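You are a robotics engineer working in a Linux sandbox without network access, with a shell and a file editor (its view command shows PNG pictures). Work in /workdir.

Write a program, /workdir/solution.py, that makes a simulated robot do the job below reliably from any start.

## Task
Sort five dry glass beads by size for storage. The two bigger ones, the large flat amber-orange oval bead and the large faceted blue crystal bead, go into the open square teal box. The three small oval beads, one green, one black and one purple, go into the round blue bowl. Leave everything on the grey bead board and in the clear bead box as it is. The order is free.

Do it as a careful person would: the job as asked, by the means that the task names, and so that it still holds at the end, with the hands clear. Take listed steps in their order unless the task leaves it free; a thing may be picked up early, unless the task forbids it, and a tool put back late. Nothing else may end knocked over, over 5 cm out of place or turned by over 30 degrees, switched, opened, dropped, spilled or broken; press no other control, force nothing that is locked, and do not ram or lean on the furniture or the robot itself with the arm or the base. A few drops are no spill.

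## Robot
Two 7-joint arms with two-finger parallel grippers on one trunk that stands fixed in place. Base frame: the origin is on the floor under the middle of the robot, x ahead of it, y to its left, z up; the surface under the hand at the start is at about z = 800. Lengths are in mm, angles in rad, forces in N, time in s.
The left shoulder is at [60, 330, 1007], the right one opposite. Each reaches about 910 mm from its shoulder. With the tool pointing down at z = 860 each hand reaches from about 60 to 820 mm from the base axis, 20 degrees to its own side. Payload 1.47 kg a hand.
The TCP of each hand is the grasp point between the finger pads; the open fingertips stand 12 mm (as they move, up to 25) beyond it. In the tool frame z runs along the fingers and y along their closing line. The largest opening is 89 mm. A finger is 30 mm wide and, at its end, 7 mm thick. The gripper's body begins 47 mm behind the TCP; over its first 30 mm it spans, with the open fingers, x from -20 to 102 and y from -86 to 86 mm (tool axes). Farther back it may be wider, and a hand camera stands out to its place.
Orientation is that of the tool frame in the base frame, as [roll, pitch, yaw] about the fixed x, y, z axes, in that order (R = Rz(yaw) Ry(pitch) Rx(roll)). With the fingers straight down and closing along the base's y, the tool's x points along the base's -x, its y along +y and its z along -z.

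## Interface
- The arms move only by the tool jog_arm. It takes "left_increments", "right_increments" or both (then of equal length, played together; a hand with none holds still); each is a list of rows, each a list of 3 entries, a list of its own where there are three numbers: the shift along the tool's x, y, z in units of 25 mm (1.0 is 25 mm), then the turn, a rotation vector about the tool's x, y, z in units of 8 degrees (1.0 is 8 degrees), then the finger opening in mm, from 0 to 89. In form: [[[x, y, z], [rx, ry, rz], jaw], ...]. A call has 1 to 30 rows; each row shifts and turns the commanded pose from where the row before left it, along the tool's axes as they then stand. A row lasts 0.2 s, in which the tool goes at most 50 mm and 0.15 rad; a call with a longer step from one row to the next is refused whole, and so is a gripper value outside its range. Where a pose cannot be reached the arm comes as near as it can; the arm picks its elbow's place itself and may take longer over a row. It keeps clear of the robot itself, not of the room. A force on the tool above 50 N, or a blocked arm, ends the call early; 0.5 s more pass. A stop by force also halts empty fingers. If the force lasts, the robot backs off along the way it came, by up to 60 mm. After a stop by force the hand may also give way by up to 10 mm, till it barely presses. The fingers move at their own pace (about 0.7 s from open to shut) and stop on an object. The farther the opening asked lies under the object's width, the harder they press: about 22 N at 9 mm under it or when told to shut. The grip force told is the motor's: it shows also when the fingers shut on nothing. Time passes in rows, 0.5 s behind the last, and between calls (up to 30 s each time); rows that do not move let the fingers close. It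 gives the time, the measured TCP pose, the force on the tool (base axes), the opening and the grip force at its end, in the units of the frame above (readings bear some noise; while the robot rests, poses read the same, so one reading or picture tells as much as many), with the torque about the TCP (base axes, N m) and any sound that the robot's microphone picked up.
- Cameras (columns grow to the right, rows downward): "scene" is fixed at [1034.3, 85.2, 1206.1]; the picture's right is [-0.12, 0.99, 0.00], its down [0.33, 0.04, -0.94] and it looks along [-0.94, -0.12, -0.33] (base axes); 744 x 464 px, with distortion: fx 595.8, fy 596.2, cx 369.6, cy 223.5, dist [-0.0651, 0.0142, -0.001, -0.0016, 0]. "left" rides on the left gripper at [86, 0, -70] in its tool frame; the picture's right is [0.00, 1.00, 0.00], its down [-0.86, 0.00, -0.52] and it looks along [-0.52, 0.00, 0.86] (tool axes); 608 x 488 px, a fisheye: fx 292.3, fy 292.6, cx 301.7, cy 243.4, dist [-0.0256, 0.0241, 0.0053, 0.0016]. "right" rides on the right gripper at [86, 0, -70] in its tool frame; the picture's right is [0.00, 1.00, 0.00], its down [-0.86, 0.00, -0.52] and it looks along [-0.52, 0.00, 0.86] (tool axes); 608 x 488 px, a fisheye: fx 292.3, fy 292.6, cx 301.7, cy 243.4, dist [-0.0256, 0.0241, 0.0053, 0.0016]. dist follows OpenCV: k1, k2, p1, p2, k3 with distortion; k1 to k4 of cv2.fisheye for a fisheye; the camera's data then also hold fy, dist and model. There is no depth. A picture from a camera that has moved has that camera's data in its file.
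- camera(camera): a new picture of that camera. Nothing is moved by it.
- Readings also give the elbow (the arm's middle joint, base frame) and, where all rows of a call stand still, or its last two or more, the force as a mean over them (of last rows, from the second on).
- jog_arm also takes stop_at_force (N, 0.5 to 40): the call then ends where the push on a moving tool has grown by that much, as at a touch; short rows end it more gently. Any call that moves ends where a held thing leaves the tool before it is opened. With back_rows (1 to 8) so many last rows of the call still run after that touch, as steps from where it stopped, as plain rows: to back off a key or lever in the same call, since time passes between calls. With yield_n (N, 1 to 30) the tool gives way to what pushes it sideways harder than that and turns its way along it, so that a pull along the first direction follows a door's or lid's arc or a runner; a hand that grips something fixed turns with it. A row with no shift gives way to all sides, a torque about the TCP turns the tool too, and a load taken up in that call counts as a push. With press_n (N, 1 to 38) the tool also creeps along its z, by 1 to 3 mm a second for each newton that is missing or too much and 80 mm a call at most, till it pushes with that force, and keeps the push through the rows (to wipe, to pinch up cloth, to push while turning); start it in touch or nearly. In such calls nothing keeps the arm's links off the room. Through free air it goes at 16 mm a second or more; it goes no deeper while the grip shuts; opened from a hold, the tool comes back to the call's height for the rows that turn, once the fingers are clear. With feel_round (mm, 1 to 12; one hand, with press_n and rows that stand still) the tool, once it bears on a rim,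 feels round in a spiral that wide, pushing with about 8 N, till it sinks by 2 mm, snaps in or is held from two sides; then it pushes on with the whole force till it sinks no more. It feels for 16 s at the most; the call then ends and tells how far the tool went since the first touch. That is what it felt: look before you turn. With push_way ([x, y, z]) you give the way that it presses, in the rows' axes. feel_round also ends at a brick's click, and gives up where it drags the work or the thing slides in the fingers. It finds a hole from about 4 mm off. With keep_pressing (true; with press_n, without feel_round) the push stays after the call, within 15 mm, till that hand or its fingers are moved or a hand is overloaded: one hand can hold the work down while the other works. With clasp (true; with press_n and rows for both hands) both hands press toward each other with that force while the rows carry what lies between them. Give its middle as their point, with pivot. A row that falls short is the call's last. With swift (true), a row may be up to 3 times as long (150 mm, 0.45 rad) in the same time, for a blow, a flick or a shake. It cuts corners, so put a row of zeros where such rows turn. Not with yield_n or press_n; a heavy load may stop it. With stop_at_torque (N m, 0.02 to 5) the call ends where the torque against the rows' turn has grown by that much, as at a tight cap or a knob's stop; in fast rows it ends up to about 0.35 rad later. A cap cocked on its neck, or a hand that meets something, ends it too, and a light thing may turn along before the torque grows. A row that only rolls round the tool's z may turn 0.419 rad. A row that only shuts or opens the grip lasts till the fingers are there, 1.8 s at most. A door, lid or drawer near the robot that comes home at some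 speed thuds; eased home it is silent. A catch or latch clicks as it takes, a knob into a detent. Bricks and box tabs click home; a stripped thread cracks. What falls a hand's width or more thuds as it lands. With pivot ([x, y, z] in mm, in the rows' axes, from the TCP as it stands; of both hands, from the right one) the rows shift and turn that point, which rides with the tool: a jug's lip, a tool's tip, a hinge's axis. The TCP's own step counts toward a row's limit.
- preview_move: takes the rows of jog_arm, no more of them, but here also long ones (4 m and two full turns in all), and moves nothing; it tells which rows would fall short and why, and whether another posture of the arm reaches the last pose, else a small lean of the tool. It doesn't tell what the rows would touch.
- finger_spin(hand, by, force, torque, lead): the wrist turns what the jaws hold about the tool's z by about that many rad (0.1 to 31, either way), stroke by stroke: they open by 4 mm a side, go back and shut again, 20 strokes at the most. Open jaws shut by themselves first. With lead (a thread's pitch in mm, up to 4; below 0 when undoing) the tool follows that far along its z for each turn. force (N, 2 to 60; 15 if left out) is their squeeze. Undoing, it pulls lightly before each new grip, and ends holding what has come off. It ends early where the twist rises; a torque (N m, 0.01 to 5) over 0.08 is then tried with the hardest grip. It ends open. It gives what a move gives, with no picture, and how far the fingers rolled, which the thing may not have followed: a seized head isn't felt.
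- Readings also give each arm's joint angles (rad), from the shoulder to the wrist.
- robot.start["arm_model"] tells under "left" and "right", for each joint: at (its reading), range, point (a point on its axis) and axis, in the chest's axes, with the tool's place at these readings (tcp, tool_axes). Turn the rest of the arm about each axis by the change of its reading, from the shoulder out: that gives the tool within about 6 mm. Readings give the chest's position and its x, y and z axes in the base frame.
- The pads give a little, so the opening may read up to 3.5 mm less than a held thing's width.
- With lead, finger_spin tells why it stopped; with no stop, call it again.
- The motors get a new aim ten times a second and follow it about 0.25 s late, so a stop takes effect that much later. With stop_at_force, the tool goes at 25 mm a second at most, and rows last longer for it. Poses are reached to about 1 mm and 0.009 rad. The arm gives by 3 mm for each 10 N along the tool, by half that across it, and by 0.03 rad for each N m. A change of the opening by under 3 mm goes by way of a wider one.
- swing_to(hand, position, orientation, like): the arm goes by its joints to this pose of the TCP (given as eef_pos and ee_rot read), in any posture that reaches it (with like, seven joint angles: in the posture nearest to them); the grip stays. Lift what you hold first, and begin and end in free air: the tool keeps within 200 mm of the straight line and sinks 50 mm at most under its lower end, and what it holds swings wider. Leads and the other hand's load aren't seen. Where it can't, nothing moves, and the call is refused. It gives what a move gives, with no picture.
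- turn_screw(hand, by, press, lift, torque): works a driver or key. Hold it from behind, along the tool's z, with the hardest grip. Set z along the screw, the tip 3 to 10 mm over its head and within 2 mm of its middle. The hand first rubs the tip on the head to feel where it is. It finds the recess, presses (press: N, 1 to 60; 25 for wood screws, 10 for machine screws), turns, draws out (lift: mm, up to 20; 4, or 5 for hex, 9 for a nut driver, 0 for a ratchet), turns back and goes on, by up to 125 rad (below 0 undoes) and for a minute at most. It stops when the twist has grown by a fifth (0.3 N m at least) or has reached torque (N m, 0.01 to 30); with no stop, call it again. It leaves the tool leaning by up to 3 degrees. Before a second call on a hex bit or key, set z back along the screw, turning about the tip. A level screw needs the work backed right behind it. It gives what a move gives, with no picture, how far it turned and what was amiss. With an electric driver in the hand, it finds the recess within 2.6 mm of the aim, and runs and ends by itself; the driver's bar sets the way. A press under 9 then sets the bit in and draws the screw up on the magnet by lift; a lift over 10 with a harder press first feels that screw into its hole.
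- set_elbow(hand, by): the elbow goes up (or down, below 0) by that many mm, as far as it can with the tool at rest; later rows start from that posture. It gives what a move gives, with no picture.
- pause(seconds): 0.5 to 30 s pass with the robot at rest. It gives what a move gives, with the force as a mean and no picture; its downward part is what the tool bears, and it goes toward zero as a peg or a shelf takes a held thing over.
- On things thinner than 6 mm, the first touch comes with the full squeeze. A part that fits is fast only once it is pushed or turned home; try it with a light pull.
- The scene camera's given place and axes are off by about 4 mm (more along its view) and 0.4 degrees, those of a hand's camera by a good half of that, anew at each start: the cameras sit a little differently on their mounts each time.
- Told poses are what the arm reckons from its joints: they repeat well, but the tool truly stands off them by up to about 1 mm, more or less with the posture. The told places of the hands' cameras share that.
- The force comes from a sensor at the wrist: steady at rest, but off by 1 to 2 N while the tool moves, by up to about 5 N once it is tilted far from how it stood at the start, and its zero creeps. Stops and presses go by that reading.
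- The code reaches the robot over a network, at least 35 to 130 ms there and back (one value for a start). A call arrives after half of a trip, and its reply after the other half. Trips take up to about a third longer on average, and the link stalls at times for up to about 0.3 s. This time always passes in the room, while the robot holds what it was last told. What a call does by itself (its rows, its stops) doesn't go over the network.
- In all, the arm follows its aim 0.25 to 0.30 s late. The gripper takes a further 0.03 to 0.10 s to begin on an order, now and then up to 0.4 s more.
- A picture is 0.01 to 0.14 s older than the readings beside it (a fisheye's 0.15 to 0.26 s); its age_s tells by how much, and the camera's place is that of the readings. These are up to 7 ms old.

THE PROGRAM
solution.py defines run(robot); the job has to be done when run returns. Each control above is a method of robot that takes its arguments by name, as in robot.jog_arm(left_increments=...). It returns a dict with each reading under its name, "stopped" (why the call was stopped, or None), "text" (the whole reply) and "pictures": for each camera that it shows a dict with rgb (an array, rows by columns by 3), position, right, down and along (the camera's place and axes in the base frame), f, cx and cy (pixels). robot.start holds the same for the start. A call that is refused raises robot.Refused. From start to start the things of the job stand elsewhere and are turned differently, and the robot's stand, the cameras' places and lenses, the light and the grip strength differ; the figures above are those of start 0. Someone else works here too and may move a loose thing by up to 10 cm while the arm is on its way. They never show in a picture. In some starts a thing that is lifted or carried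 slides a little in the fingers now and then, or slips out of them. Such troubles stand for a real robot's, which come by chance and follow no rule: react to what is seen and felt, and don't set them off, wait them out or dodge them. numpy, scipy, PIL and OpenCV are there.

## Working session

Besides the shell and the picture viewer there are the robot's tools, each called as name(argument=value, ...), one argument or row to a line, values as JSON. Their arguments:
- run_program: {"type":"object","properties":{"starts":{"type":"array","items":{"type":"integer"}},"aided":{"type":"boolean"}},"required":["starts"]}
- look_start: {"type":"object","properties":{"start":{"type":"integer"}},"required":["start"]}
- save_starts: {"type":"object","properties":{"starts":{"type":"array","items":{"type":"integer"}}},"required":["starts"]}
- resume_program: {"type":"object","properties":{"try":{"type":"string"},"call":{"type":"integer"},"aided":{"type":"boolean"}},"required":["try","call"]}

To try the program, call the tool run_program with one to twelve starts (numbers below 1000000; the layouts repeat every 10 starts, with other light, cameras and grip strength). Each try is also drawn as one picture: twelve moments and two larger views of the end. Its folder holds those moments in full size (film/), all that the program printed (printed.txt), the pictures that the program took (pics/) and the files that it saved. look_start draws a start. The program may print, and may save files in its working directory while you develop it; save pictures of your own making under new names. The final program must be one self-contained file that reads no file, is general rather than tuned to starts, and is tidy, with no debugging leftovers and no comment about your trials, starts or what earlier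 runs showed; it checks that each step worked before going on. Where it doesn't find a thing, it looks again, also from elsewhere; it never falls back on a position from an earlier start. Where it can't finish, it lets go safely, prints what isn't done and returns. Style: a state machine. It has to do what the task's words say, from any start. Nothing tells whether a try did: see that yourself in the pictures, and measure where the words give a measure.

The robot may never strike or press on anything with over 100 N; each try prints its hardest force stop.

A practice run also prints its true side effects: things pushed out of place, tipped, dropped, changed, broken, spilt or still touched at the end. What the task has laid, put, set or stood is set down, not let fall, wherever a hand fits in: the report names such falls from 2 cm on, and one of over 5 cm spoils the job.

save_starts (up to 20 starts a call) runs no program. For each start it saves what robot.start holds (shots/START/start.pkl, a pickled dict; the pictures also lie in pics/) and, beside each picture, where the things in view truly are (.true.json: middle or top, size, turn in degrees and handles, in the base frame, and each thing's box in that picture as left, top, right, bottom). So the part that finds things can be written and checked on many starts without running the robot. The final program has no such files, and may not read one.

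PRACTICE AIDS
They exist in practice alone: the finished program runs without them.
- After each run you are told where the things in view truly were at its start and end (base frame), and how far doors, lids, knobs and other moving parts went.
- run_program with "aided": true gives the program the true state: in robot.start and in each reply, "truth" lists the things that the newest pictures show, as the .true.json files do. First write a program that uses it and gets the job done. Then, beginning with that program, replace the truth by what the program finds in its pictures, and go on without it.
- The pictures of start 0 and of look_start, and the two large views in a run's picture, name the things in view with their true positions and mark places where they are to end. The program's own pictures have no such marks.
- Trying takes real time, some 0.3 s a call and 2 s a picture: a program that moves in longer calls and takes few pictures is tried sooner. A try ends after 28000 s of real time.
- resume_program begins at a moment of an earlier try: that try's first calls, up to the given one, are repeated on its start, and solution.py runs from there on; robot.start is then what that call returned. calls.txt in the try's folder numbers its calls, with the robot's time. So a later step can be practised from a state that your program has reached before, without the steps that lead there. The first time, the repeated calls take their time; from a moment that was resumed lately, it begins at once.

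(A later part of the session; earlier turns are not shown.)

```bash
cd /workdir && wc -l core.py && sed -n 1,420p core.py
```

```text
1132 core.py
"""Sorts five glass beads by size: the two big ones into the teal box, the three small ones into the blue bowl.

A state machine (Sorter) works through the beads one by one. All places come from the hand cameras,
whose pictures are laid flat on level planes; heights are confirmed by a light touch.
Lengths are in mm and angles in rad. A height is taken from the table top, a z from the floor.
"""
import math
from collections import Counter
from dataclasses import dataclass, replace
from enum import Enum, auto

import cv2
import numpy as np
from scipy import ndimage
from scipy.spatial.transform import Rotation

TABLE = 800.0
AREA_MIDDLE, AREA_HALF = np.array([480.0, 0.0]), np.array([320.0, 560.0])  # what is searched
BOWL_RADIUS, BOX_HALF = 49.5, 39.5
RIM = {"bowl": 41.0, "box": 32.0}
FLOOR = {"table": 0.0, "bowl": 7.0, "box": 3.5}

CAMERA_MOUNT = np.array([86.0, 0.0, -70.0])
CAMERA_AXES = np.array([[0.0, 1.0, 0.0], [-0.855, 0.0, -0.518], [-0.518, 0.0, 0.855]])
OPEN = 89.0
SURVEY_Z, SEARCH_Z, HOVER_Z, CARRY_Z = 1020.0, 940.0, 900.0, 874.0
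TOUCH_FORCE = 2.5
MAX_TRIES = 8
PUSH, MAX_PUSHES = 20.0, 2  # how far and how often a vessel may be slid away from a bead


# ---------------------------------------------------------------- things and geometry

@dataclass(frozen=True)
class Kind:
    """A bead: the size of its glass, the radius of all of it, and its tint (log G/R, log B/G)."""
    name: str
    goal: str
    length: float
    width: float
    height: float
    radius: float
    tint: tuple
    wired: bool = False  # a thin wire hoop stands out from it


KINDS = (
    Kind("black", "bowl", 14, 12, 10, 7, (0.0, 0.0)),  # first, as it is easiest to see in the empty bowl
    Kind("green", "bowl", 14, 12, 10, 7, (0.68, -0.25)),
    Kind("purple", "bowl", 14, 12, 10, 7, (-0.42, 0.70)),
    Kind("amber", "box", 27, 21, 9, 13, (-0.73, -0.53)),
    Kind("crystal", "box", 17, 12, 12, 19, (0.27, 0.27), wired=True),
)


@dataclass
class Bead:
    kind: Kind
    xy: np.ndarray
    angle: float
    place: str
    score: float


@dataclass
class Vessel:
    name: str
    xy: np.ndarray
    angle: float
    score: float

    @property
    def half(self):
        return BOWL_RADIUS if self.name == "bowl" else BOX_HALF

    def spread(self, xy):
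        """Distance from the middle, 1 at the rim."""
        if self.name == "bowl":
            return distance(xy, self.xy) / self.half
        return np.abs((xy - self.xy) @ turn(self.angle)).max(axis=-1) / self.half

    def gap(self, xy):
        return (self.spread(xy) - 1) * self.half

    def relief(self, xy):
        """Height of the vessel's surface, 0 beside it."""
        spread, floor, rim = self.spread(xy), FLOOR[self.name], RIM[self.name]
        wall = np.minimum(spread / 0.95, 1.0) ** 4.5 if self.name == "bowl" else spread > 0.95
        return np.where(spread < 1.02, floor + (rim - floor) * wall, 0.0)

    def hides(self, xy, height, slant):
        """Which of these places lie in line with the vessel when they are seen at this slant."""
        foot = 0.75 if self.name == "bowl" else 1.0
        return np.any([self.spread(xy - slant * (RIM[self.name] * k - height)) < 0.03 + foot + (1 - foot) * k
                       for k in (0.2, 0.6, 1.0)], axis=0)


def turn(angle):
    c, s = math.cos(angle), math.sin(angle)
    return np.array([[c, -s], [s, c]])


def ahead(heading):
    return turn(heading)[:, 0]


def distance(a, b):
    return np.linalg.norm(np.subtract(a, b), axis=-1)


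def ramp(value, zero, one):
    return np.clip((value - zero) / (one - zero), 0.0, 1.0)


def lattice(half, cell):
    return np.stack(np.meshgrid(*[np.arange(-h, h + cell / 2, cell) for h in half], indexing="ij"), -1)


def fingertip(opening):
    """How far the fingertips stand beyond the TCP; they swing on links as they shut."""
    return math.sqrt(55.0 ** 2 - (opening / 2 - 9.0) ** 2) - 30.0


def finger_underside(opening, margin):
    """Points under both fingers, along and across the hand, and their heights over the fingertips."""
    points = lattice((15 + margin, opening / 2 + 26 + margin), 2.0).reshape(-1, 2)
    outward = np.abs(points[:, 1]) - opening / 2 - margin
    return points, np.select([outward <= 7, outward <= 16], [0.0, 8.0], 20.0 + 0.8 * outward)


# ---------------------------------------------------------------- pictures

def ring(inner, outer):
    n = math.ceil(outer)
    radius = np.hypot(*np.mgrid[-n:n + 1, -n:n + 1])
    return ((radius >= inner) & (radius <= outer)).astype(np.uint8)


def depth(mask, cell):
    """How far each cell lies inside a mask."""
    return ndimage.distance_transform_edt(mask) * cell


def peak(values):
    return np.unravel_index(np.argmax(values), values.shape)


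def mean_over(values, valid, kernel):
    """Mean of the valid values under a sliding kernel, and the share of the kernel that is valid."""
    kernel = kernel.astype(np.float32) / kernel.sum()
    share, total = (cv2.filter2D(m.astype(np.float32), -1, kernel, borderType=cv2.BORDER_CONSTANT)
                    for m in (valid, values * valid))
    return total / np.maximum(share, 0.05), share


@dataclass
class Plan:
    """A picture laid flat on a level plane: tints a and b, log brightness, and the place of each cell."""
    a: np.ndarray
    b: np.ndarray
    light: np.ndarray
    valid: np.ndarray
    xy: np.ndarray
    cell: float


class View:
    """A picture of a hand's fisheye camera, with its colours taken relative to the pale table."""

    def __init__(self, picture, opening, mount_error):
        self.lens = picture
        self.mount_error = mount_error
        axes = np.array([picture[key] for key in ("right", "down", "along")], float)
        self.position = np.asarray(picture["position"], float) + mount_error[:3] @ axes
        self.axes = Rotation.from_rotvec(mount_error[3:] @ axes).apply(axes)
        self.altitude = self.position[2] - TABLE
        rgb = cv2.GaussianBlur(np.asarray(picture["rgb"], np.float32), (0, 0), 0.6) + 4.0
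        self.unhidden = self._unhidden(rgb.shape[:2], opening)
        self.rgb = rgb / self._table_colour(rgb)

    def _pixels(self, rays):
        x, y, z = np.moveaxis(rays, -1, 0)
        radius = np.hypot(x, y) + 1e-9
        theta = np.arctan2(radius, z)
        k, t2 = self.lens["dist"], theta ** 2
        scale = theta * (1 + t2 * (k[0] + t2 * (k[1] + t2 * (k[2] + t2 * k[3])))) / radius
        return self.lens["cx"] + self.lens["f"] * scale * x, self.lens["cy"] + self.lens["fy"] * scale * y

    def _unhidden(self, shape, opening):
        """The pixels that are neither behind the hand's own gripper nor outside the lens."""
        rows, cols = np.indices(shape)
        mask = (np.hypot(cols - self.lens["cx"], rows - self.lens["cy"]) < 1.06 * self.lens["f"]).astype(np.uint8)
        pad, tip = opening / 2, fingertip(opening)
        blocks = [((-40, 40), (-70, 70), (-60, -41))]
        for side in (-1, 1):
            blocks.append(((-18, 18), (side * (pad - 3), side * (pad + 15)), (tip - 45, tip + 2)))
            blocks.append(((-18, 18), (side * (pad - 4), side * (pad + 48)), (-60, tip - 36)))
        if opening < 29:
            blocks.append(((-18, 18), (-pad, pad), (-60, tip + 2)))
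        for block in blocks:
            points = np.stack(np.meshgrid(*[np.linspace(*span, 6) for span in block]), -1).reshape(-1, 3)
            outline = np.stack(self._pixels((points - CAMERA_MOUNT) @ CAMERA_AXES.T), -1).astype(np.int32)
            cv2.fillConvexPoly(mask, cv2.convexHull(outline), 0)
        return mask

    def _table_colour(self, rgb):
        """The colour that the lit table has, or would have, at each pixel."""
        small, seen = rgb[::4, ::4], self.unhidden[::4, ::4] > 0
        level = small.mean(axis=2)
        bright = seen & (level > 0.6 * np.percentile(level[seen], 90))
        pale = bright & (np.ptp(np.log(small), axis=2) < 0.5)
        overall = np.median(small[pale if pale.any() else bright], axis=0)
        ratio = np.log(small / overall)
        pale = (pale & (np.ptp(ratio, axis=2) < 0.25) & (ratio.mean(axis=2) > -0.3)).astype(np.float32)
        total = cv2.GaussianBlur(small * pale[..., None], (0, 0), 10) + 0.03 * overall
        local = total / (cv2.GaussianBlur(pale, (0, 0), 10) + 0.03)[..., None]
        return cv2.resize(local.astype(np.float32), rgb.shape[1::-1])

    def slant(self, xy, height=0.0):
        """How far the line of sight to these places runs sideways for each mm that it sinks."""
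        return (xy - self.position[:2]) / (self.altitude - height)

    def grain(self, xy):
        """The length on the table that one pixel covers at these places."""
        return self.altitude * (1 + np.sum(self.slant(xy) ** 2, axis=-1)) / self.lens["f"]

    def plan(self, middle, half, height, cell, angle=0.0):
        xy = lattice(np.broadcast_to(half, 2), cell) @ turn(angle).T + middle
        rays = np.dstack([xy - self.position[:2], np.full(xy.shape[:2], height - self.altitude)])
        u, v = (p.astype(np.float32) for p in self._pixels(rays @ self.axes.T))
        rgb = cv2.remap(self.rgb, u, v, cv2.INTER_LINEAR, borderMode=cv2.BORDER_REPLICATE)
        red, green, blue = np.moveaxis(np.log(rgb), -1, 0)
        valid = (cv2.remap(self.unhidden, u, v, cv2.INTER_NEAREST) > 0) & (self.grain(xy) < 3.2)
        return Plan(green - red, blue - green, (red + green + blue) / 3, valid, xy, cell)

    def overview(self, height, cell):
        """A plan of as much of the searched area as this view can show."""
        low = np.maximum(self.position[:2] - 2 * self.altitude, AREA_MIDDLE - AREA_HALF)
        high = np.minimum(self.position[:2] + 2 * self.altitude, AREA_MIDDLE + AREA_HALF)
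        return self.plan((low + high) / 2, np.maximum((high - low) / 2, 60), height, cell)

    def clear_of(self, vessels, xy, height):
        """Which of these places none of the vessels hides."""
        clear = np.ones(xy.shape[:-1], bool)
        for vessel in vessels:
            clear &= ~vessel.hides(xy, height, self.slant(xy, height))
        return clear


# ---------------------------------------------------------------- finding the vessels

def find_bowl(view):
    """In the plane of its rim the bowl is a light blue disc."""
    def blue(plan):
        return ramp(plan.a, 0.06, 0.18) * ramp(plan.a, 0.62, 0.48) * ramp(plan.b - 0.45 * plan.a, 0.12, 0.04)

    plan = view.overview(RIM["bowl"], 2.0)
    inside, share = mean_over(blue(plan), plan.valid, ring(0, BOWL_RADIUS / 2))
    around, _ = mean_over(blue(plan), plan.valid, ring(BOWL_RADIUS / 2 + 1, BOWL_RADIUS / 2 + 6))
    rough = (inside - around) * (share > 0.4)
    middle = plan.xy[peak(rough)]

    plan = view.plan(middle, 72, RIM["bowl"], 1.0)
    inside, share = mean_over(blue(plan), plan.valid, ring(BOWL_RADIUS - 5, BOWL_RADIUS))
    around, _ = mean_over(blue(plan), plan.valid, ring(BOWL_RADIUS, BOWL_RADIUS + 5))
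    fine = (inside - around) * (distance(plan.xy, middle) < 15)
    score = min(1.25 * rough.max(), 1.6 * fine.max()) * ramp(share[peak(fine)], 0.3, 0.6)
    return Vessel("bowl", plan.xy[peak(fine)], 0.0, float(score))


def fit_box(view, others, middle, reach, angle, cell):
    """The square with this angle near this place that is most like the box's rim, and the evidence for it.

    The rim is a teal edge with white inside; more teal lies outside only where the wall faces the camera.
    """
    plan = view.plan(middle, reach + BOX_HALF + 8, RIM["box"], cell, angle)
    half, near, far = (round(d / cell) for d in (BOX_HALF, 1.5, 4.0))
    teal = np.clip(plan.a / 0.35, 0.0, 1.0)
    valid = plan.valid & view.clear_of(others, plan.xy, RIM["box"])
    valid = cv2.erode(valid.astype(np.uint8), np.ones((2 * far + 1, 2 * far + 1), np.uint8))
    wall = -RIM["box"] * view.slant(plan.xy) @ turn(angle)
    total, shown, weakest = 0.0, [0.0, 0.0], 0.4
    for axis in (0, 1):
        line = np.expand_dims(np.ones(2 * half - 3), axis)
        step = np.maximum(*[np.abs(np.roll(plan.light, k, axis) - plan.light) for k in (near, -near)])
        for out in (1, -1):
            inside, just_inside, just_outside, outside = (np.roll(teal, out * k, axis) for k in (far, near, -near, -far))
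            rim = np.clip(1.75 * (np.maximum(teal, just_outside) - just_inside), -1, 1)
            facing = out * wall[..., axis]
            wrong = inside + outside * ramp(facing, 2, 0) + 0.5 * (1 - outside) * ramp(facing, 4, 8)
            response = 0.6 * ramp(step, 0.03, 0.3) + rim - wrong
            side, share = (np.roll(m, -out * half, axis) for m in mean_over(response, valid, line))
            total, shown[axis] = total + side * share, shown[axis] + share
            weakest = np.minimum(weakest, np.where(share > 0.4, side, 1.0))
    evidence = total - 0.25 * sum(shown) + weakest
    best = peak(np.where(np.abs((plan.xy - middle) @ turn(angle)).max(axis=-1) <= reach, evidence, -9))
    shown = [share[best] for share in shown]
    score = (total[best] / max(sum(shown), 2.0) + 0.5 * weakest[best]) * ramp(min(shown), 0.15, 0.4)
    return evidence[best], Vessel("box", plan.xy[best], angle, float(score))


def find_box(view, others):
    """Fits the box's rim wherever some teal shows, apart from the other vessels."""
    def best_of(fits):
        return max(fits, key=lambda fit: fit[0])[1]

    plan = view.overview(RIM["box"], 2.0)
    teal = ramp(plan.a, 0.25, 0.45) * ramp(np.abs(plan.b), 0.2, 0.1) * ramp(plan.b - 0.2 * plan.a, 0.04, -0.02)
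    teal *= plan.valid & view.clear_of(others, plan.xy, RIM["box"])
    amount = cv2.filter2D(teal.astype(np.float32), -1, ring(0, 25).astype(np.float32))
    fits = [(0.0, Vessel("box", AREA_MIDDLE, 0.0, 0.0))]
    for _ in range(3):
        if amount.max() < 3:
            break
        middle = plan.xy[peak(amount)]
        amount[distance(plan.xy, middle) < 110] = 0
        rough = best_of(fit_box(view, others, middle, 85, angle, 1.5) for angle in np.radians(range(0, 90, 4)))
        fits += [fit_box(view, others, rough.xy, 6, rough.angle + d, 0.75) for d in np.radians(range(-4, 5))]
    return best_of(fits)


# ---------------------------------------------------------------- finding the beads

def even_ground(plan, darkest):
    """The smooth and nearly colourless stretches of a plan, down to this log brightness."""
    light = cv2.GaussianBlur(plan.light, (0, 0), 1.0 / plan.cell)
    slope = np.hypot(*np.gradient(light, plan.cell))
    leeway = np.maximum(-1.4 * light, 1.0)
    even = plan.valid & (light > darkest) & (np.hypot(plan.a, plan.b) < 0.2 * leeway) & (slope < 0.035 * leeway)
    return cv2.morphologyEx(even.astype(np.uint8), cv2.MORPH_OPEN, ring(0, 4 / plan.cell)) > 0


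def bare_table(plan, grain):
    """The even, pale ground that is joined to a wide stretch of it, with holes of a bead's size filled.

    From afar the board looks even too, so a stretch has to be the wider the coarser the grain.
    """
    even = even_ground(plan, -0.5)
    wide = depth(even, plan.cell) > np.clip(22 * grain, 26, 50)
    bare = ndimage.binary_dilation(wide, iterations=round(150 / plan.cell), mask=even)
    holes, _ = ndimage.label(~bare)
    return bare | (np.bincount(holes.ravel()) * plan.cell ** 2 < 1500)[holes]


def likeness(plan, kind):
    """How much each cell looks like the glass of this bead: 0 for its ground, about 1 for the bead."""
    if kind.name == "black":
        darker = cv2.morphologyEx(plan.light, cv2.MORPH_CLOSE, ring(0, 11 / plan.cell)) - plan.light
        darkness = np.minimum(ramp(-plan.light, 0.7, 1.7), ramp(darker, 0.0, 0.5))
        return 1.2 * darkness * ramp(np.hypot(plan.a, plan.b), 0.45, 0.2)
    a, b = kind.tint
    strength = (plan.a * a + plan.b * b) / (a * a + b * b)
    aside = (plan.b * a - plan.a * b) / (a * a + b * b)
    strictness = {"green": np.where(aside > 0, 1.8, 0.6), "crystal": 1.2}.get(kind.name, 0.6)  # these verge on teal
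    return np.clip(strength - strictness * np.abs(aside), 0.0, 1.2) * ramp(-plan.light, 0.15, 0.45)


def blackness(plan, patch, xy):
    """Tells a black bead from a shadow or a dark corner: it is darker than what lies all round it."""
    light = np.median(plan.light[patch])
    around = np.percentile(plan.light[np.abs(distance(plan.xy, xy) - 12) < 2], 10)
    return ramp(-light, 0.95, 1.3) * ramp(around - light, 0.05, 0.4)


def black_in_bowl(plan, where, kind):
    """The bowl's shade is nearly as dark as the black bead, but it keeps the bowl's tint."""
    green = plan.light + (plan.a - plan.b) / 3
    (inside, share), (tint, _) = (mean_over(m, plan.valid, ring(0, 4 / plan.cell)) for m in (green, plan.a))
    green = mean_over(green, plan.valid, ring(0, 2 / plan.cell))[0]
    steps = [np.round(11.5 / plan.cell * ahead(i * math.pi / 6)).astype(int) for i in range(12)]
    around = np.median([np.roll(green, step, (0, 1)) for step in steps], axis=0)
    evidence = (np.minimum(around - inside, 0.7) - 0.35 * inside - 1.75 * np.abs(tint)) * where * (share > 0.9)
    return Bead(kind, plan.xy[peak(evidence)], 0.0, "bowl", float(ramp(evidence.max(), 0.55, 1.1)))


def measure_bead(view, kind, near, place):
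    """Measures the patch of this bead's colour at a place; the score falls where its shape is wrong."""
    height = FLOOR[place] + kind.height / 2
    plan = view.plan(near, kind.length / 2 + 14, height, 0.5)
    like = cv2.GaussianBlur(likeness(plan, kind), (0, 0), 1.0)
    core = distance(plan.xy, near) < 0.3 * kind.width
    level = np.percentile(like[core], 70)
    patch = like > (0.6 if kind.name == "black" else 0.5) * level
    if kind.wired:
        patch = ndimage.binary_closing(patch, ring(0, 5))  # the wire shines across the glass
    labels, _ = ndimage.label(ndimage.binary_opening(ndimage.binary_fill_holes(patch), ring(0, 3)))
    if not labels[core].any():
        return Bead(kind, near, 0.0, place, 0.0)
    patch = labels == np.bincount(labels[core & (labels > 0)]).argmax()
    hull = cv2.convexHull(cv2.findNonZero(patch.astype(np.uint8)))
    whole = cv2.fillConvexPoly(np.zeros(patch.shape, np.uint8), hull, 1) > 0
    xy = plan.xy[whole].mean(axis=0)

    # Seen at a slant the bead's height stretches its outline, and blur shrinks it.
    slant, blur = view.slant(xy, height), 2.5 * view.grain(xy)
    values, vectors = np.linalg.eigh(np.cov(plan.xy[whole].T) - np.outer(slant, slant) * kind.height ** 2 / 16)
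    width, length = 4 * np.sqrt(np.maximum(values, 0.01))
    misfit = max(kind.width - width - blur, kind.length - length - blur, width - kind.width, length - kind.length)
    score = min(level * (1 + blur / 10), 1.0) * ramp(misfit / kind.width, 0.7, 0.3)
    score *= ramp(patch.sum() / whole.sum(), 0.5, 0.75) * (plan.valid[whole].mean() > 0.9)
    if kind.name == "black":
        score *= blackness(plan, patch, xy)
    return Bead(kind, xy, math.atan2(vectors[1, 1], vectors[0, 1]), place, float(score))


def spot_beads(view, plan, where, place, kinds):
    """All that looks like one of these beads among the cells marked in `where`."""
    found = []
    for kind in sorted(kinds, key=lambda kind: kind.name == "black"):
        if kind.name == "black" and place == "bowl":
            for other in found:
                where = where & (distance(plan.xy, other.xy) > 10)
            return found + [bead for bead in [black_in_bowl(plan, where, kind)] if bead.score > 0.4]
        like = likeness(plan, kind)
        edge = kind.length / 2 + 3
        inside, share = mean_over(like, plan.valid, ring(0, 0.4 * kind.width / plan.cell))
        around, _ = mean_over(like, plan.valid, ring(edge / plan.cell, (edge + 5) / plan.cell))
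        contrast = (inside - around) * (share > 0.9) * where * (1 + view.grain(plan.xy) / 2)
        for _ in range(8):
            if contrast.max() < 0.25:
```

```bash
cd /workdir && sed -n 420,800p core.py
```

```text
            if contrast.max() < 0.25:
                break
            near = plan.xy[peak(contrast)]
            bead = measure_bead(view, kind, near, place)
            bead.score *= min(1.0, float(contrast.max()) / 0.6)
            contrast[distance(plan.xy, near) < kind.width] = 0
            if bead.score > 0.4 and all(distance(bead.xy, other.xy) > 7 for other in found):
                found.append(bead)
    return found


def beads_in(view, vessel, kinds):
    height = FLOOR[vessel.name] + 5
    plan = view.plan(vessel.xy, 70, height, 1.0)
    at_rim = plan.xy - view.slant(plan.xy, height) * (RIM[vessel.name] - height)
    where = (vessel.relief(plan.xy) < 18) & (vessel.spread(plan.xy) < 0.92) & (vessel.spread(at_rim) < 0.95)
    return [bead for bead in spot_beads(view, plan, where, vessel.name, kinds) if vessel.spread(bead.xy) < 0.85]


def beads_on_table(view, vessels, ground):
    """Only what lies on bare table, in a shadow on it or by a vessel counts, never what is on a board or tray."""
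    plan = view.overview(5.0, 1.0)
    clear, bare = view.clear_of(vessels, plan.xy, 5.0), ground.share_around(plan.xy)
    even, shown = mean_over(even_ground(plan, -1.7), plan.valid & clear, ring(12, 24))
    shaded = (even > 0.6) & (shown > 0.3) & ground.is_enclosed(plan.xy)
    where = bare > 0.55
    for vessel in vessels:
        where |= vessel.gap(plan.xy) < np.select([shaded, bare > 0.02], [110, 40], 12)
    return spot_beads(view, plan, where & clear, "table", KINDS)


class Ground:
    """A map of where any picture so far has shown bare table."""
    CELL = 2.0

    def __init__(self):
        self.bare = np.zeros(lattice(AREA_HALF, self.CELL).shape[:2], bool)
        self.around = np.zeros(self.bare.shape)

    def add(self, view):
        plan = view.plan(AREA_MIDDLE, AREA_HALF, 0.0, self.CELL)
        self.bare |= bare_table(plan, view.grain(plan.xy))
        self.around = mean_over(self.bare, np.ones(self.bare.shape), ring(0, 24 / self.CELL))[0]

    def _at(self, values, xy):
        index = np.round((xy - AREA_MIDDLE + AREA_HALF) / self.CELL).astype(int)
        return values[tuple(np.moveaxis(np.clip(index, 0, np.subtract(values.shape, 1)), -1, 0))]

    def is_bare(self, xy):
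        return self._at(self.bare, xy)

    def is_enclosed(self, xy):
        """Whether these places lie on bare table or in a gap in it that is too narrow for the board."""
        return self._at(depth(depth(~self.bare, self.CELL) <= 75, self.CELL) > 75, xy)

    def share_around(self, xy):
        return self._at(self.around, xy)


class MountErrors:
    """Estimates how each hand camera sits on its mount from things that were seen from several poses."""
    PRIOR = np.tile([2.5, 2.5, 4.0, 0.005, 0.005, 0.005], 2)
    SLOT = {"left": slice(0, 6), "right": slice(6, 12)}

    def __init__(self):
        self.errors = np.zeros(12)
        self.tracks = []
        self.current = {}

    def of(self, hand):
        return self.errors[self.SLOT[hand]].copy()

    def forget(self, name):
        self.current.pop(name, None)

    def add(self, hand, view, name, xy, height):
        ray = np.append(xy - view.position[:2], height - view.altitude)
        onto_plane = np.column_stack([np.eye(2), view.slant(xy, height)])
        effect = np.zeros((2, 12))
        effect[:, self.SLOT[hand]] = onto_plane @ np.vstack([view.axes, np.cross(view.axes, ray)]).T
        raw = xy - effect[:, self.SLOT[hand]] @ view.mount_error
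        track = self.current.get(name)
        if not track or distance(raw + effect @ self.errors, track[-1][0] + track[-1][1] @ self.errors) > 14:
            track = self.current[name] = []
            self.tracks.append(track)
        track.append((raw, effect, 0.7 + view.grain(xy)))

    def solve(self):
        tracks = [[np.array(column) for column in zip(*track)] for track in self.tracks if len(track) > 1]
        for _ in range(4):
            normal, pull = np.diag(self.PRIOR ** -2), np.zeros(12)
            for raw, effect, noise in tracks:
                places = raw + effect @ self.errors
                weight = 1 / (noise ** 2 + distance(places, np.median(places, axis=0)) ** 2 / 2)
                raw, effect = (m - np.average(m, axis=0, weights=weight) for m in (raw, effect))
                normal += np.einsum("n,nki,nkj->ij", weight, effect, effect)
                pull -= np.einsum("n,nki,nk->i", weight, effect, raw)
            self.errors = np.linalg.solve(normal, pull)


class World:
    """What is known of the table. `fresh` names the things that the newest picture showed."""

    def __init__(self):
        self.vessels, self.beads, self.fresh = {}, {}, set()
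        self.handled = set()  # the kinds that have been picked up; only these can be in a vessel
        self.ground = Ground()
        self.mounts = MountErrors()

    def take_in(self, hand, picture, opening, wanted):
        """Brings the vessels and the wanted kinds of beads up to date from a picture."""
        view = View(picture, opening, self.mounts.of(hand))
        self.fresh = set()
        self.ground.add(view)
        self._note_vessel(hand, view, find_bowl(view))
        self._note_vessel(hand, view, find_box(view, [v for v in self.vessels.values() if v.name == "bowl"]))
        seen = beads_on_table(view, self.vessels.values(), self.ground)
        for vessel in self.vessels.values():
            if vessel.name in self.fresh and view.grain(vessel.xy) < 1.6:
                seen += beads_in(view, vessel, self.handled)
        for kind in KINDS:
            bead = self._pick(kind, [b for b in seen if b.kind is kind], kind in wanted)
            if bead:
                self.beads[kind.name] = bead
                self.fresh.add(kind.name)
                if bead.place == "table":
                    self.mounts.add(hand, view, kind.name, bead.xy, kind.height / 2)
        self.mounts.solve()

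    def _note_vessel(self, hand, view, vessel):
        """The farther a vessel seems to have moved, the better it has to fit."""
        before = self.vessels.get(vessel.name, replace(vessel, score=0.0))
        shift = distance(vessel.xy, before.xy)
        if vessel.score < (0.5 if shift < 12 and before.score else 0.8 if shift < 130 else before.score):
            return
        for bead in self.beads.values():
            if bead.place == vessel.name:
                bead.xy = bead.xy + vessel.xy - before.xy
        self.vessels[vessel.name] = replace(vessel, score=max(vessel.score, before.score))
        self.fresh.add(vessel.name)
        self.mounts.add(hand, view, vessel.name, vessel.xy, RIM[vessel.name])

    def _pick(self, kind, candidates, wanted):
        """A bead is taken to be where it was; it is accepted elsewhere only if it is being looked for."""
        before = self.beads.get(kind.name)
        if before:
            reach = 15 if before.place == "table" else 60
            same = [b for b in candidates if b.place == before.place and distance(b.xy, before.xy) < reach]
            if same:
                return max(same, key=lambda b: b.score - distance(b.xy, before.xy) / 100)
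        sure = [b for b in candidates if wanted and b.score > 0.55]
        return max(sure, key=lambda b: b.score + 0.2 * (b.place == "table"), default=None)

    def forget(self, name):
        self.beads.pop(name, None)
        self.mounts.forget(name)

    def relief(self, xy, without):
        """Height of whatever stands at these places, leaving out one kind of bead."""
        height = np.zeros(xy.shape[:-1])
        for vessel in self.vessels.values():
            height = np.maximum(height, vessel.relief(xy))
        for bead in self.beads.values():
            if bead.kind is not without:
                top = FLOOR[bead.place] + bead.kind.height + 1
                height = np.maximum(height, top * (distance(xy, bead.xy) < bead.kind.length / 2))
        return height

    def rest_height(self, xy, heading, opening, margin, without):
        """How low the fingertips can go at these places, with the fingers taken wider by a margin."""
        points, lift = finger_underside(opening, margin)
        return (self.relief(xy[..., None, :] + points @ turn(heading).T, without) - lift).max(axis=-1)


# ---------------------------------------------------------------- the arms

class Arm:
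    """One arm with its fingers pointing down. At heading 0 its camera looks along the base's x."""

    def __init__(self, robot, hand):
        self.robot, self.hand = robot, hand
        self.side = 1 if hand == "left" else -1
        self.reply = robot.start
        self.jaw = OPEN
        self.usual_joints = None
        self.crossing = self.fell_short = False

    def _reading(self, name):
        return self.reply[f"{self.hand}_{name}"]

    @property
    def xy(self):
        return np.array(self._reading("eef_pos")[:2], float)

    @property
    def z(self):
        return float(self._reading("eef_pos")[2])

    @property
    def opening(self):
        return float(self._reading("gripper_width"))

    @property
    def rotation(self):
        return Rotation.from_euler("xyz", self._reading("ee_rot"))

    @property
    def heading(self):
        """Counted in whole turns as the last joint is wound, so that no move runs it into its stop."""
        back = self.rotation.apply((-1.0, 0.0, 0.0))
        heading = math.atan2(back[1], back[0])
        wound = self.side * (self._reading("joint angles")[6] + 2.8)
        return heading + math.tau * round((wound - heading) / math.tau)

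    @property
    def headings(self):
        """Half a turn of headings that the wrist reaches with ease."""
        return self.side * np.radians(np.arange(-5, 185, 5))

    def move(self, xy=None, z=None, heading=None, jaw=None, step=35.0, **options):
        """Goes straight to a pose in rows of at most `step`; returns False if it was stopped."""
        start, first = np.append(self.xy, self.z), self.heading
        shift = np.append(self.xy if xy is None else xy, self.z if z is None else z) - start
        swing = 0.0 if heading is None else heading - first
        self.jaw = self.jaw if jaw is None else float(jaw)
        count = max(1, math.ceil(np.linalg.norm(shift) / step), math.ceil(abs(swing) / 0.125))
        rows, before = [], self.rotation
        for i in range(1, count + 1):
            after = Rotation.from_euler("xyz", (math.pi, 0.0, math.pi + first + swing * i / count))
            rows.append([(before.inv().apply(shift / count) / 25).tolist(),
                         (np.degrees((before.inv() * after).as_rotvec()) / 8).tolist(), self.jaw])
            before = after
        return self._jog(rows, **options)

    def _jog(self, rows, **options):
        for i in range(0, len(rows), 30):
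            self.reply = self.robot.jog_arm(**{f"{self.hand}_increments": rows[i:i + 30]}, **options)
            if self.reply["stopped"]:
                return False
        return True

    def grip(self, jaw):
        self.jaw = float(np.clip(jaw, 0.0, OPEN))
        self._jog([[[0, 0, 0], [0, 0, 0], self.jaw]] * 3)

    def nip(self):
        """Shuts in small steps until the fingers press lightly, so that a thin wire cannot dig into a pad."""
        self.grip(min(self.opening, 29.0))
        for _ in range(12):
            if self.opening < 5 or self.holds() and self.opening > self.jaw + 2.4:
                break
            self.grip(self.opening - 3.4)

    def holds(self):
        return self._reading("gripper_force") > 1.5 and self.opening > max(self.jaw, 5)

    def lower(self, z):
        """Sinks slowly toward z; returns True if it touched something on the way."""
        if self.z > z + 16 and not self.move(z=z + 14, step=4.0, stop_at_force=TOUCH_FORCE):
            return True
        return not self.move(z=z, step=1.5, stop_at_force=TOUCH_FORCE)

    def travel(self, xy, z, heading, jaw=None, step=35.0):
        """Rises clear of the vessels, then goes to a pose; returns True if it got there."""
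        if self.z < CARRY_Z - 3:
            self.move(z=CARRY_Z, step=12.0)
        for _ in range(2):
            if not self.move(xy, z, heading, jaw, step):
                return False
            if distance(self.xy, xy) < 3 and abs(self.z - z) < 3 and abs(self.heading - heading) < 0.05:
                return True
        self.fell_short = True
        return False

    def overreach(self, xy):
        """How far a place lies beyond the line at which, in the usual posture, the first joint meets its stop."""
        return -self.side * xy[1] - 120 + max(xy[0] - 400, 0) ** 2 / 500

    def go_to_lookout(self):
        self.travel((420.0, 190.0 * self.side), SURVEY_Z, 0.0, OPEN)
        self.usual_joints = self.usual_joints or list(self._reading("joint angles"))

    def take_posture(self, crossing):
        """Swings the shoulder over to its twin posture, which reaches far across the middle, or back."""
        self.go_to_lookout()
        first, second, third, *rest = self.usual_joints
        self.crossing, self.fell_short = crossing, False
        self.reply = self.robot.swing_to(
            hand=self.hand, position=self._reading("eef_pos"), orientation=self._reading("ee_rot"),
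            like=[first - math.pi, -second, third + math.pi, *rest] if crossing else self.usual_joints)

    def park(self):
        place = (380.0, 400.0 * self.side)
        if distance(self.xy, place) > 10:
            self.travel(place, SURVEY_Z, 0.5 * self.side, OPEN)


# ---------------------------------------------------------------- planning

@dataclass
class Spot:
    """Where the fingers go down: their opening there, and the height that the tips are to reach."""
    xy: np.ndarray
    heading: float
    opening: float
    height: float


def plan_grasp(world, arm, bead, failed):
    """Across the bead's narrow side where there is room, else turned, shifted or less open.

    It keeps away from the headings in `failed`.
    """
    kind, floor = bead.kind, FLOOR[bead.place]
    best_heading = bead.angle + (1.0 if kind.wired else 0.0)  # squeezed from the sides, a hoop flips up
    shifts = np.array([0.0, -4.0, 4.0, -8.0, 8.0])
    options = []
    for opening, tightness in ((max(kind.width + 18, 2 * kind.radius + 10), 0.0), (max(kind.length + 8, 1.7 * kind.radius), 4.0)):
        tips, lift = finger_underside(opening, 3.0)
        tips = tips[(lift == 0) & (np.abs(tips[:, 1]) > opening / 2)]
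        for heading in arm.headings:
            places = bead.xy + shifts[:, None] * ahead(heading)
            cost = tightness + np.abs(shifts) / 3 + 0.6 * abs(heading - arm.heading) + 0.3 * abs(heading)
            cost += 6 * math.sin(heading - best_heading) ** 2 + sum(8 * math.cos(heading - h) ** 16 for h in failed)
            for margin, weight in ((0.0, 3.0), (3.0, 0.6), (7.0, 0.2)):
                cost += weight * np.clip(world.rest_height(places, heading, opening, margin, kind) - floor, 0, 15)
            if bead.place == "table":
                cost += 12 * (~world.ground.is_bare(places[:, None] + tips @ turn(heading).T)).mean(axis=1)
            options.append((cost.min(), Spot(places[cost.argmin()], heading, opening, floor)))
    return min(options, key=lambda option: option[0])[1]


def plan_view(world, arm, bead, spot):
    """The pose nearest to the spot from which no vessel hides the bead: its place and its heading."""
    offsets = lattice((40, 60), 20.0).reshape(-1, 2) + (40, 0)
    outline = bead.xy + (bead.kind.length / 2 + 4) * np.array([ahead(i * math.pi / 4) for i in range(8)])
    options = []
    for heading in arm.headings:
        places = spot.xy + offsets @ turn(heading).T
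        eyes = places - CAMERA_MOUNT[0] * ahead(heading)
        slant = (outline - eyes[:, None]) / (CARRY_Z - CAMERA_MOUNT[2] - TABLE)
        cost = np.linalg.norm(offsets, axis=1) / 40 + abs(heading - spot.heading)
        for vessel in world.vessels.values():
            if vessel.name != bead.place:
                cost += 2 * vessel.hides(outline, 5.0, slant).sum(axis=1)
        options.append((cost.min(), places[cost.argmin()], heading))
    return min(options, key=lambda option: option[0])[1:]


def plan_set_down(world, arm, kind):
    """The spot where the bead gets lowest, clear of the walls and of other beads, with room left for more."""
    vessel, opening = world.vessels[kind.goal], arm.opening + 6
    others = [b for b in world.beads.values() if b.place == vessel.name and b.kind is not kind]
    more_to_come = len(others) + 1 < sum(k.goal == kind.goal for k in KINDS)
    if vessel.name == "box":
        headings = [h for h in vessel.angle + np.arange(-4, 4) * math.pi / 2 if -0.1 < h * arm.side < 3.2]
        offsets = lattice((16, 4), 2.0).reshape(-1, 2)
    else:
        headings = [arm.heading] + list(arm.headings[1::6])
        offsets = lattice((15, 15), 3.0).reshape(-1, 2)
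    options = []
    for heading in headings:
        places = vessel.xy + offsets @ turn(heading).T
        floor = vessel.relief(places)
        rests = [np.maximum(world.rest_height(places, heading, opening, m, kind), floor) for m in (0.0, 2.0, 5.0)]
        cost = sum(w * (rest - floor) for w, rest in zip((0.5, 0.5, 0.2), rests)) + 1.5 * abs(heading - arm.heading)
        for other in others:
            cost += 2 * np.maximum((kind.length + other.kind.length) / 2 + 4 - distance(places, other.xy), 0)
        if vessel.name == "box":
            cost += 0.5 * np.abs(offsets[:, 1]) + np.maximum(np.abs(offsets[:, 0]) + kind.radius + 6 - BOX_HALF, 0)
        if more_to_come:
            cost += 1.2 * np.maximum(14 - np.linalg.norm(offsets, axis=1), 0)
        best = cost.argmin()
        options.append((cost[best], Spot(places[best], heading, opening, max(rests[0][best], floor[best] + 1) + 0.5)))
    return min(options, key=lambda option: option[0])[1]


def plan_push(world, vessel, bead):
    """The direction in which a vessel gets clear of a bead, with bare table ahead of it and behind it."""
    def worth(way):
        gap = replace(vessel, xy=vessel.xy + PUSH * way).gap(bead.xy)
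```

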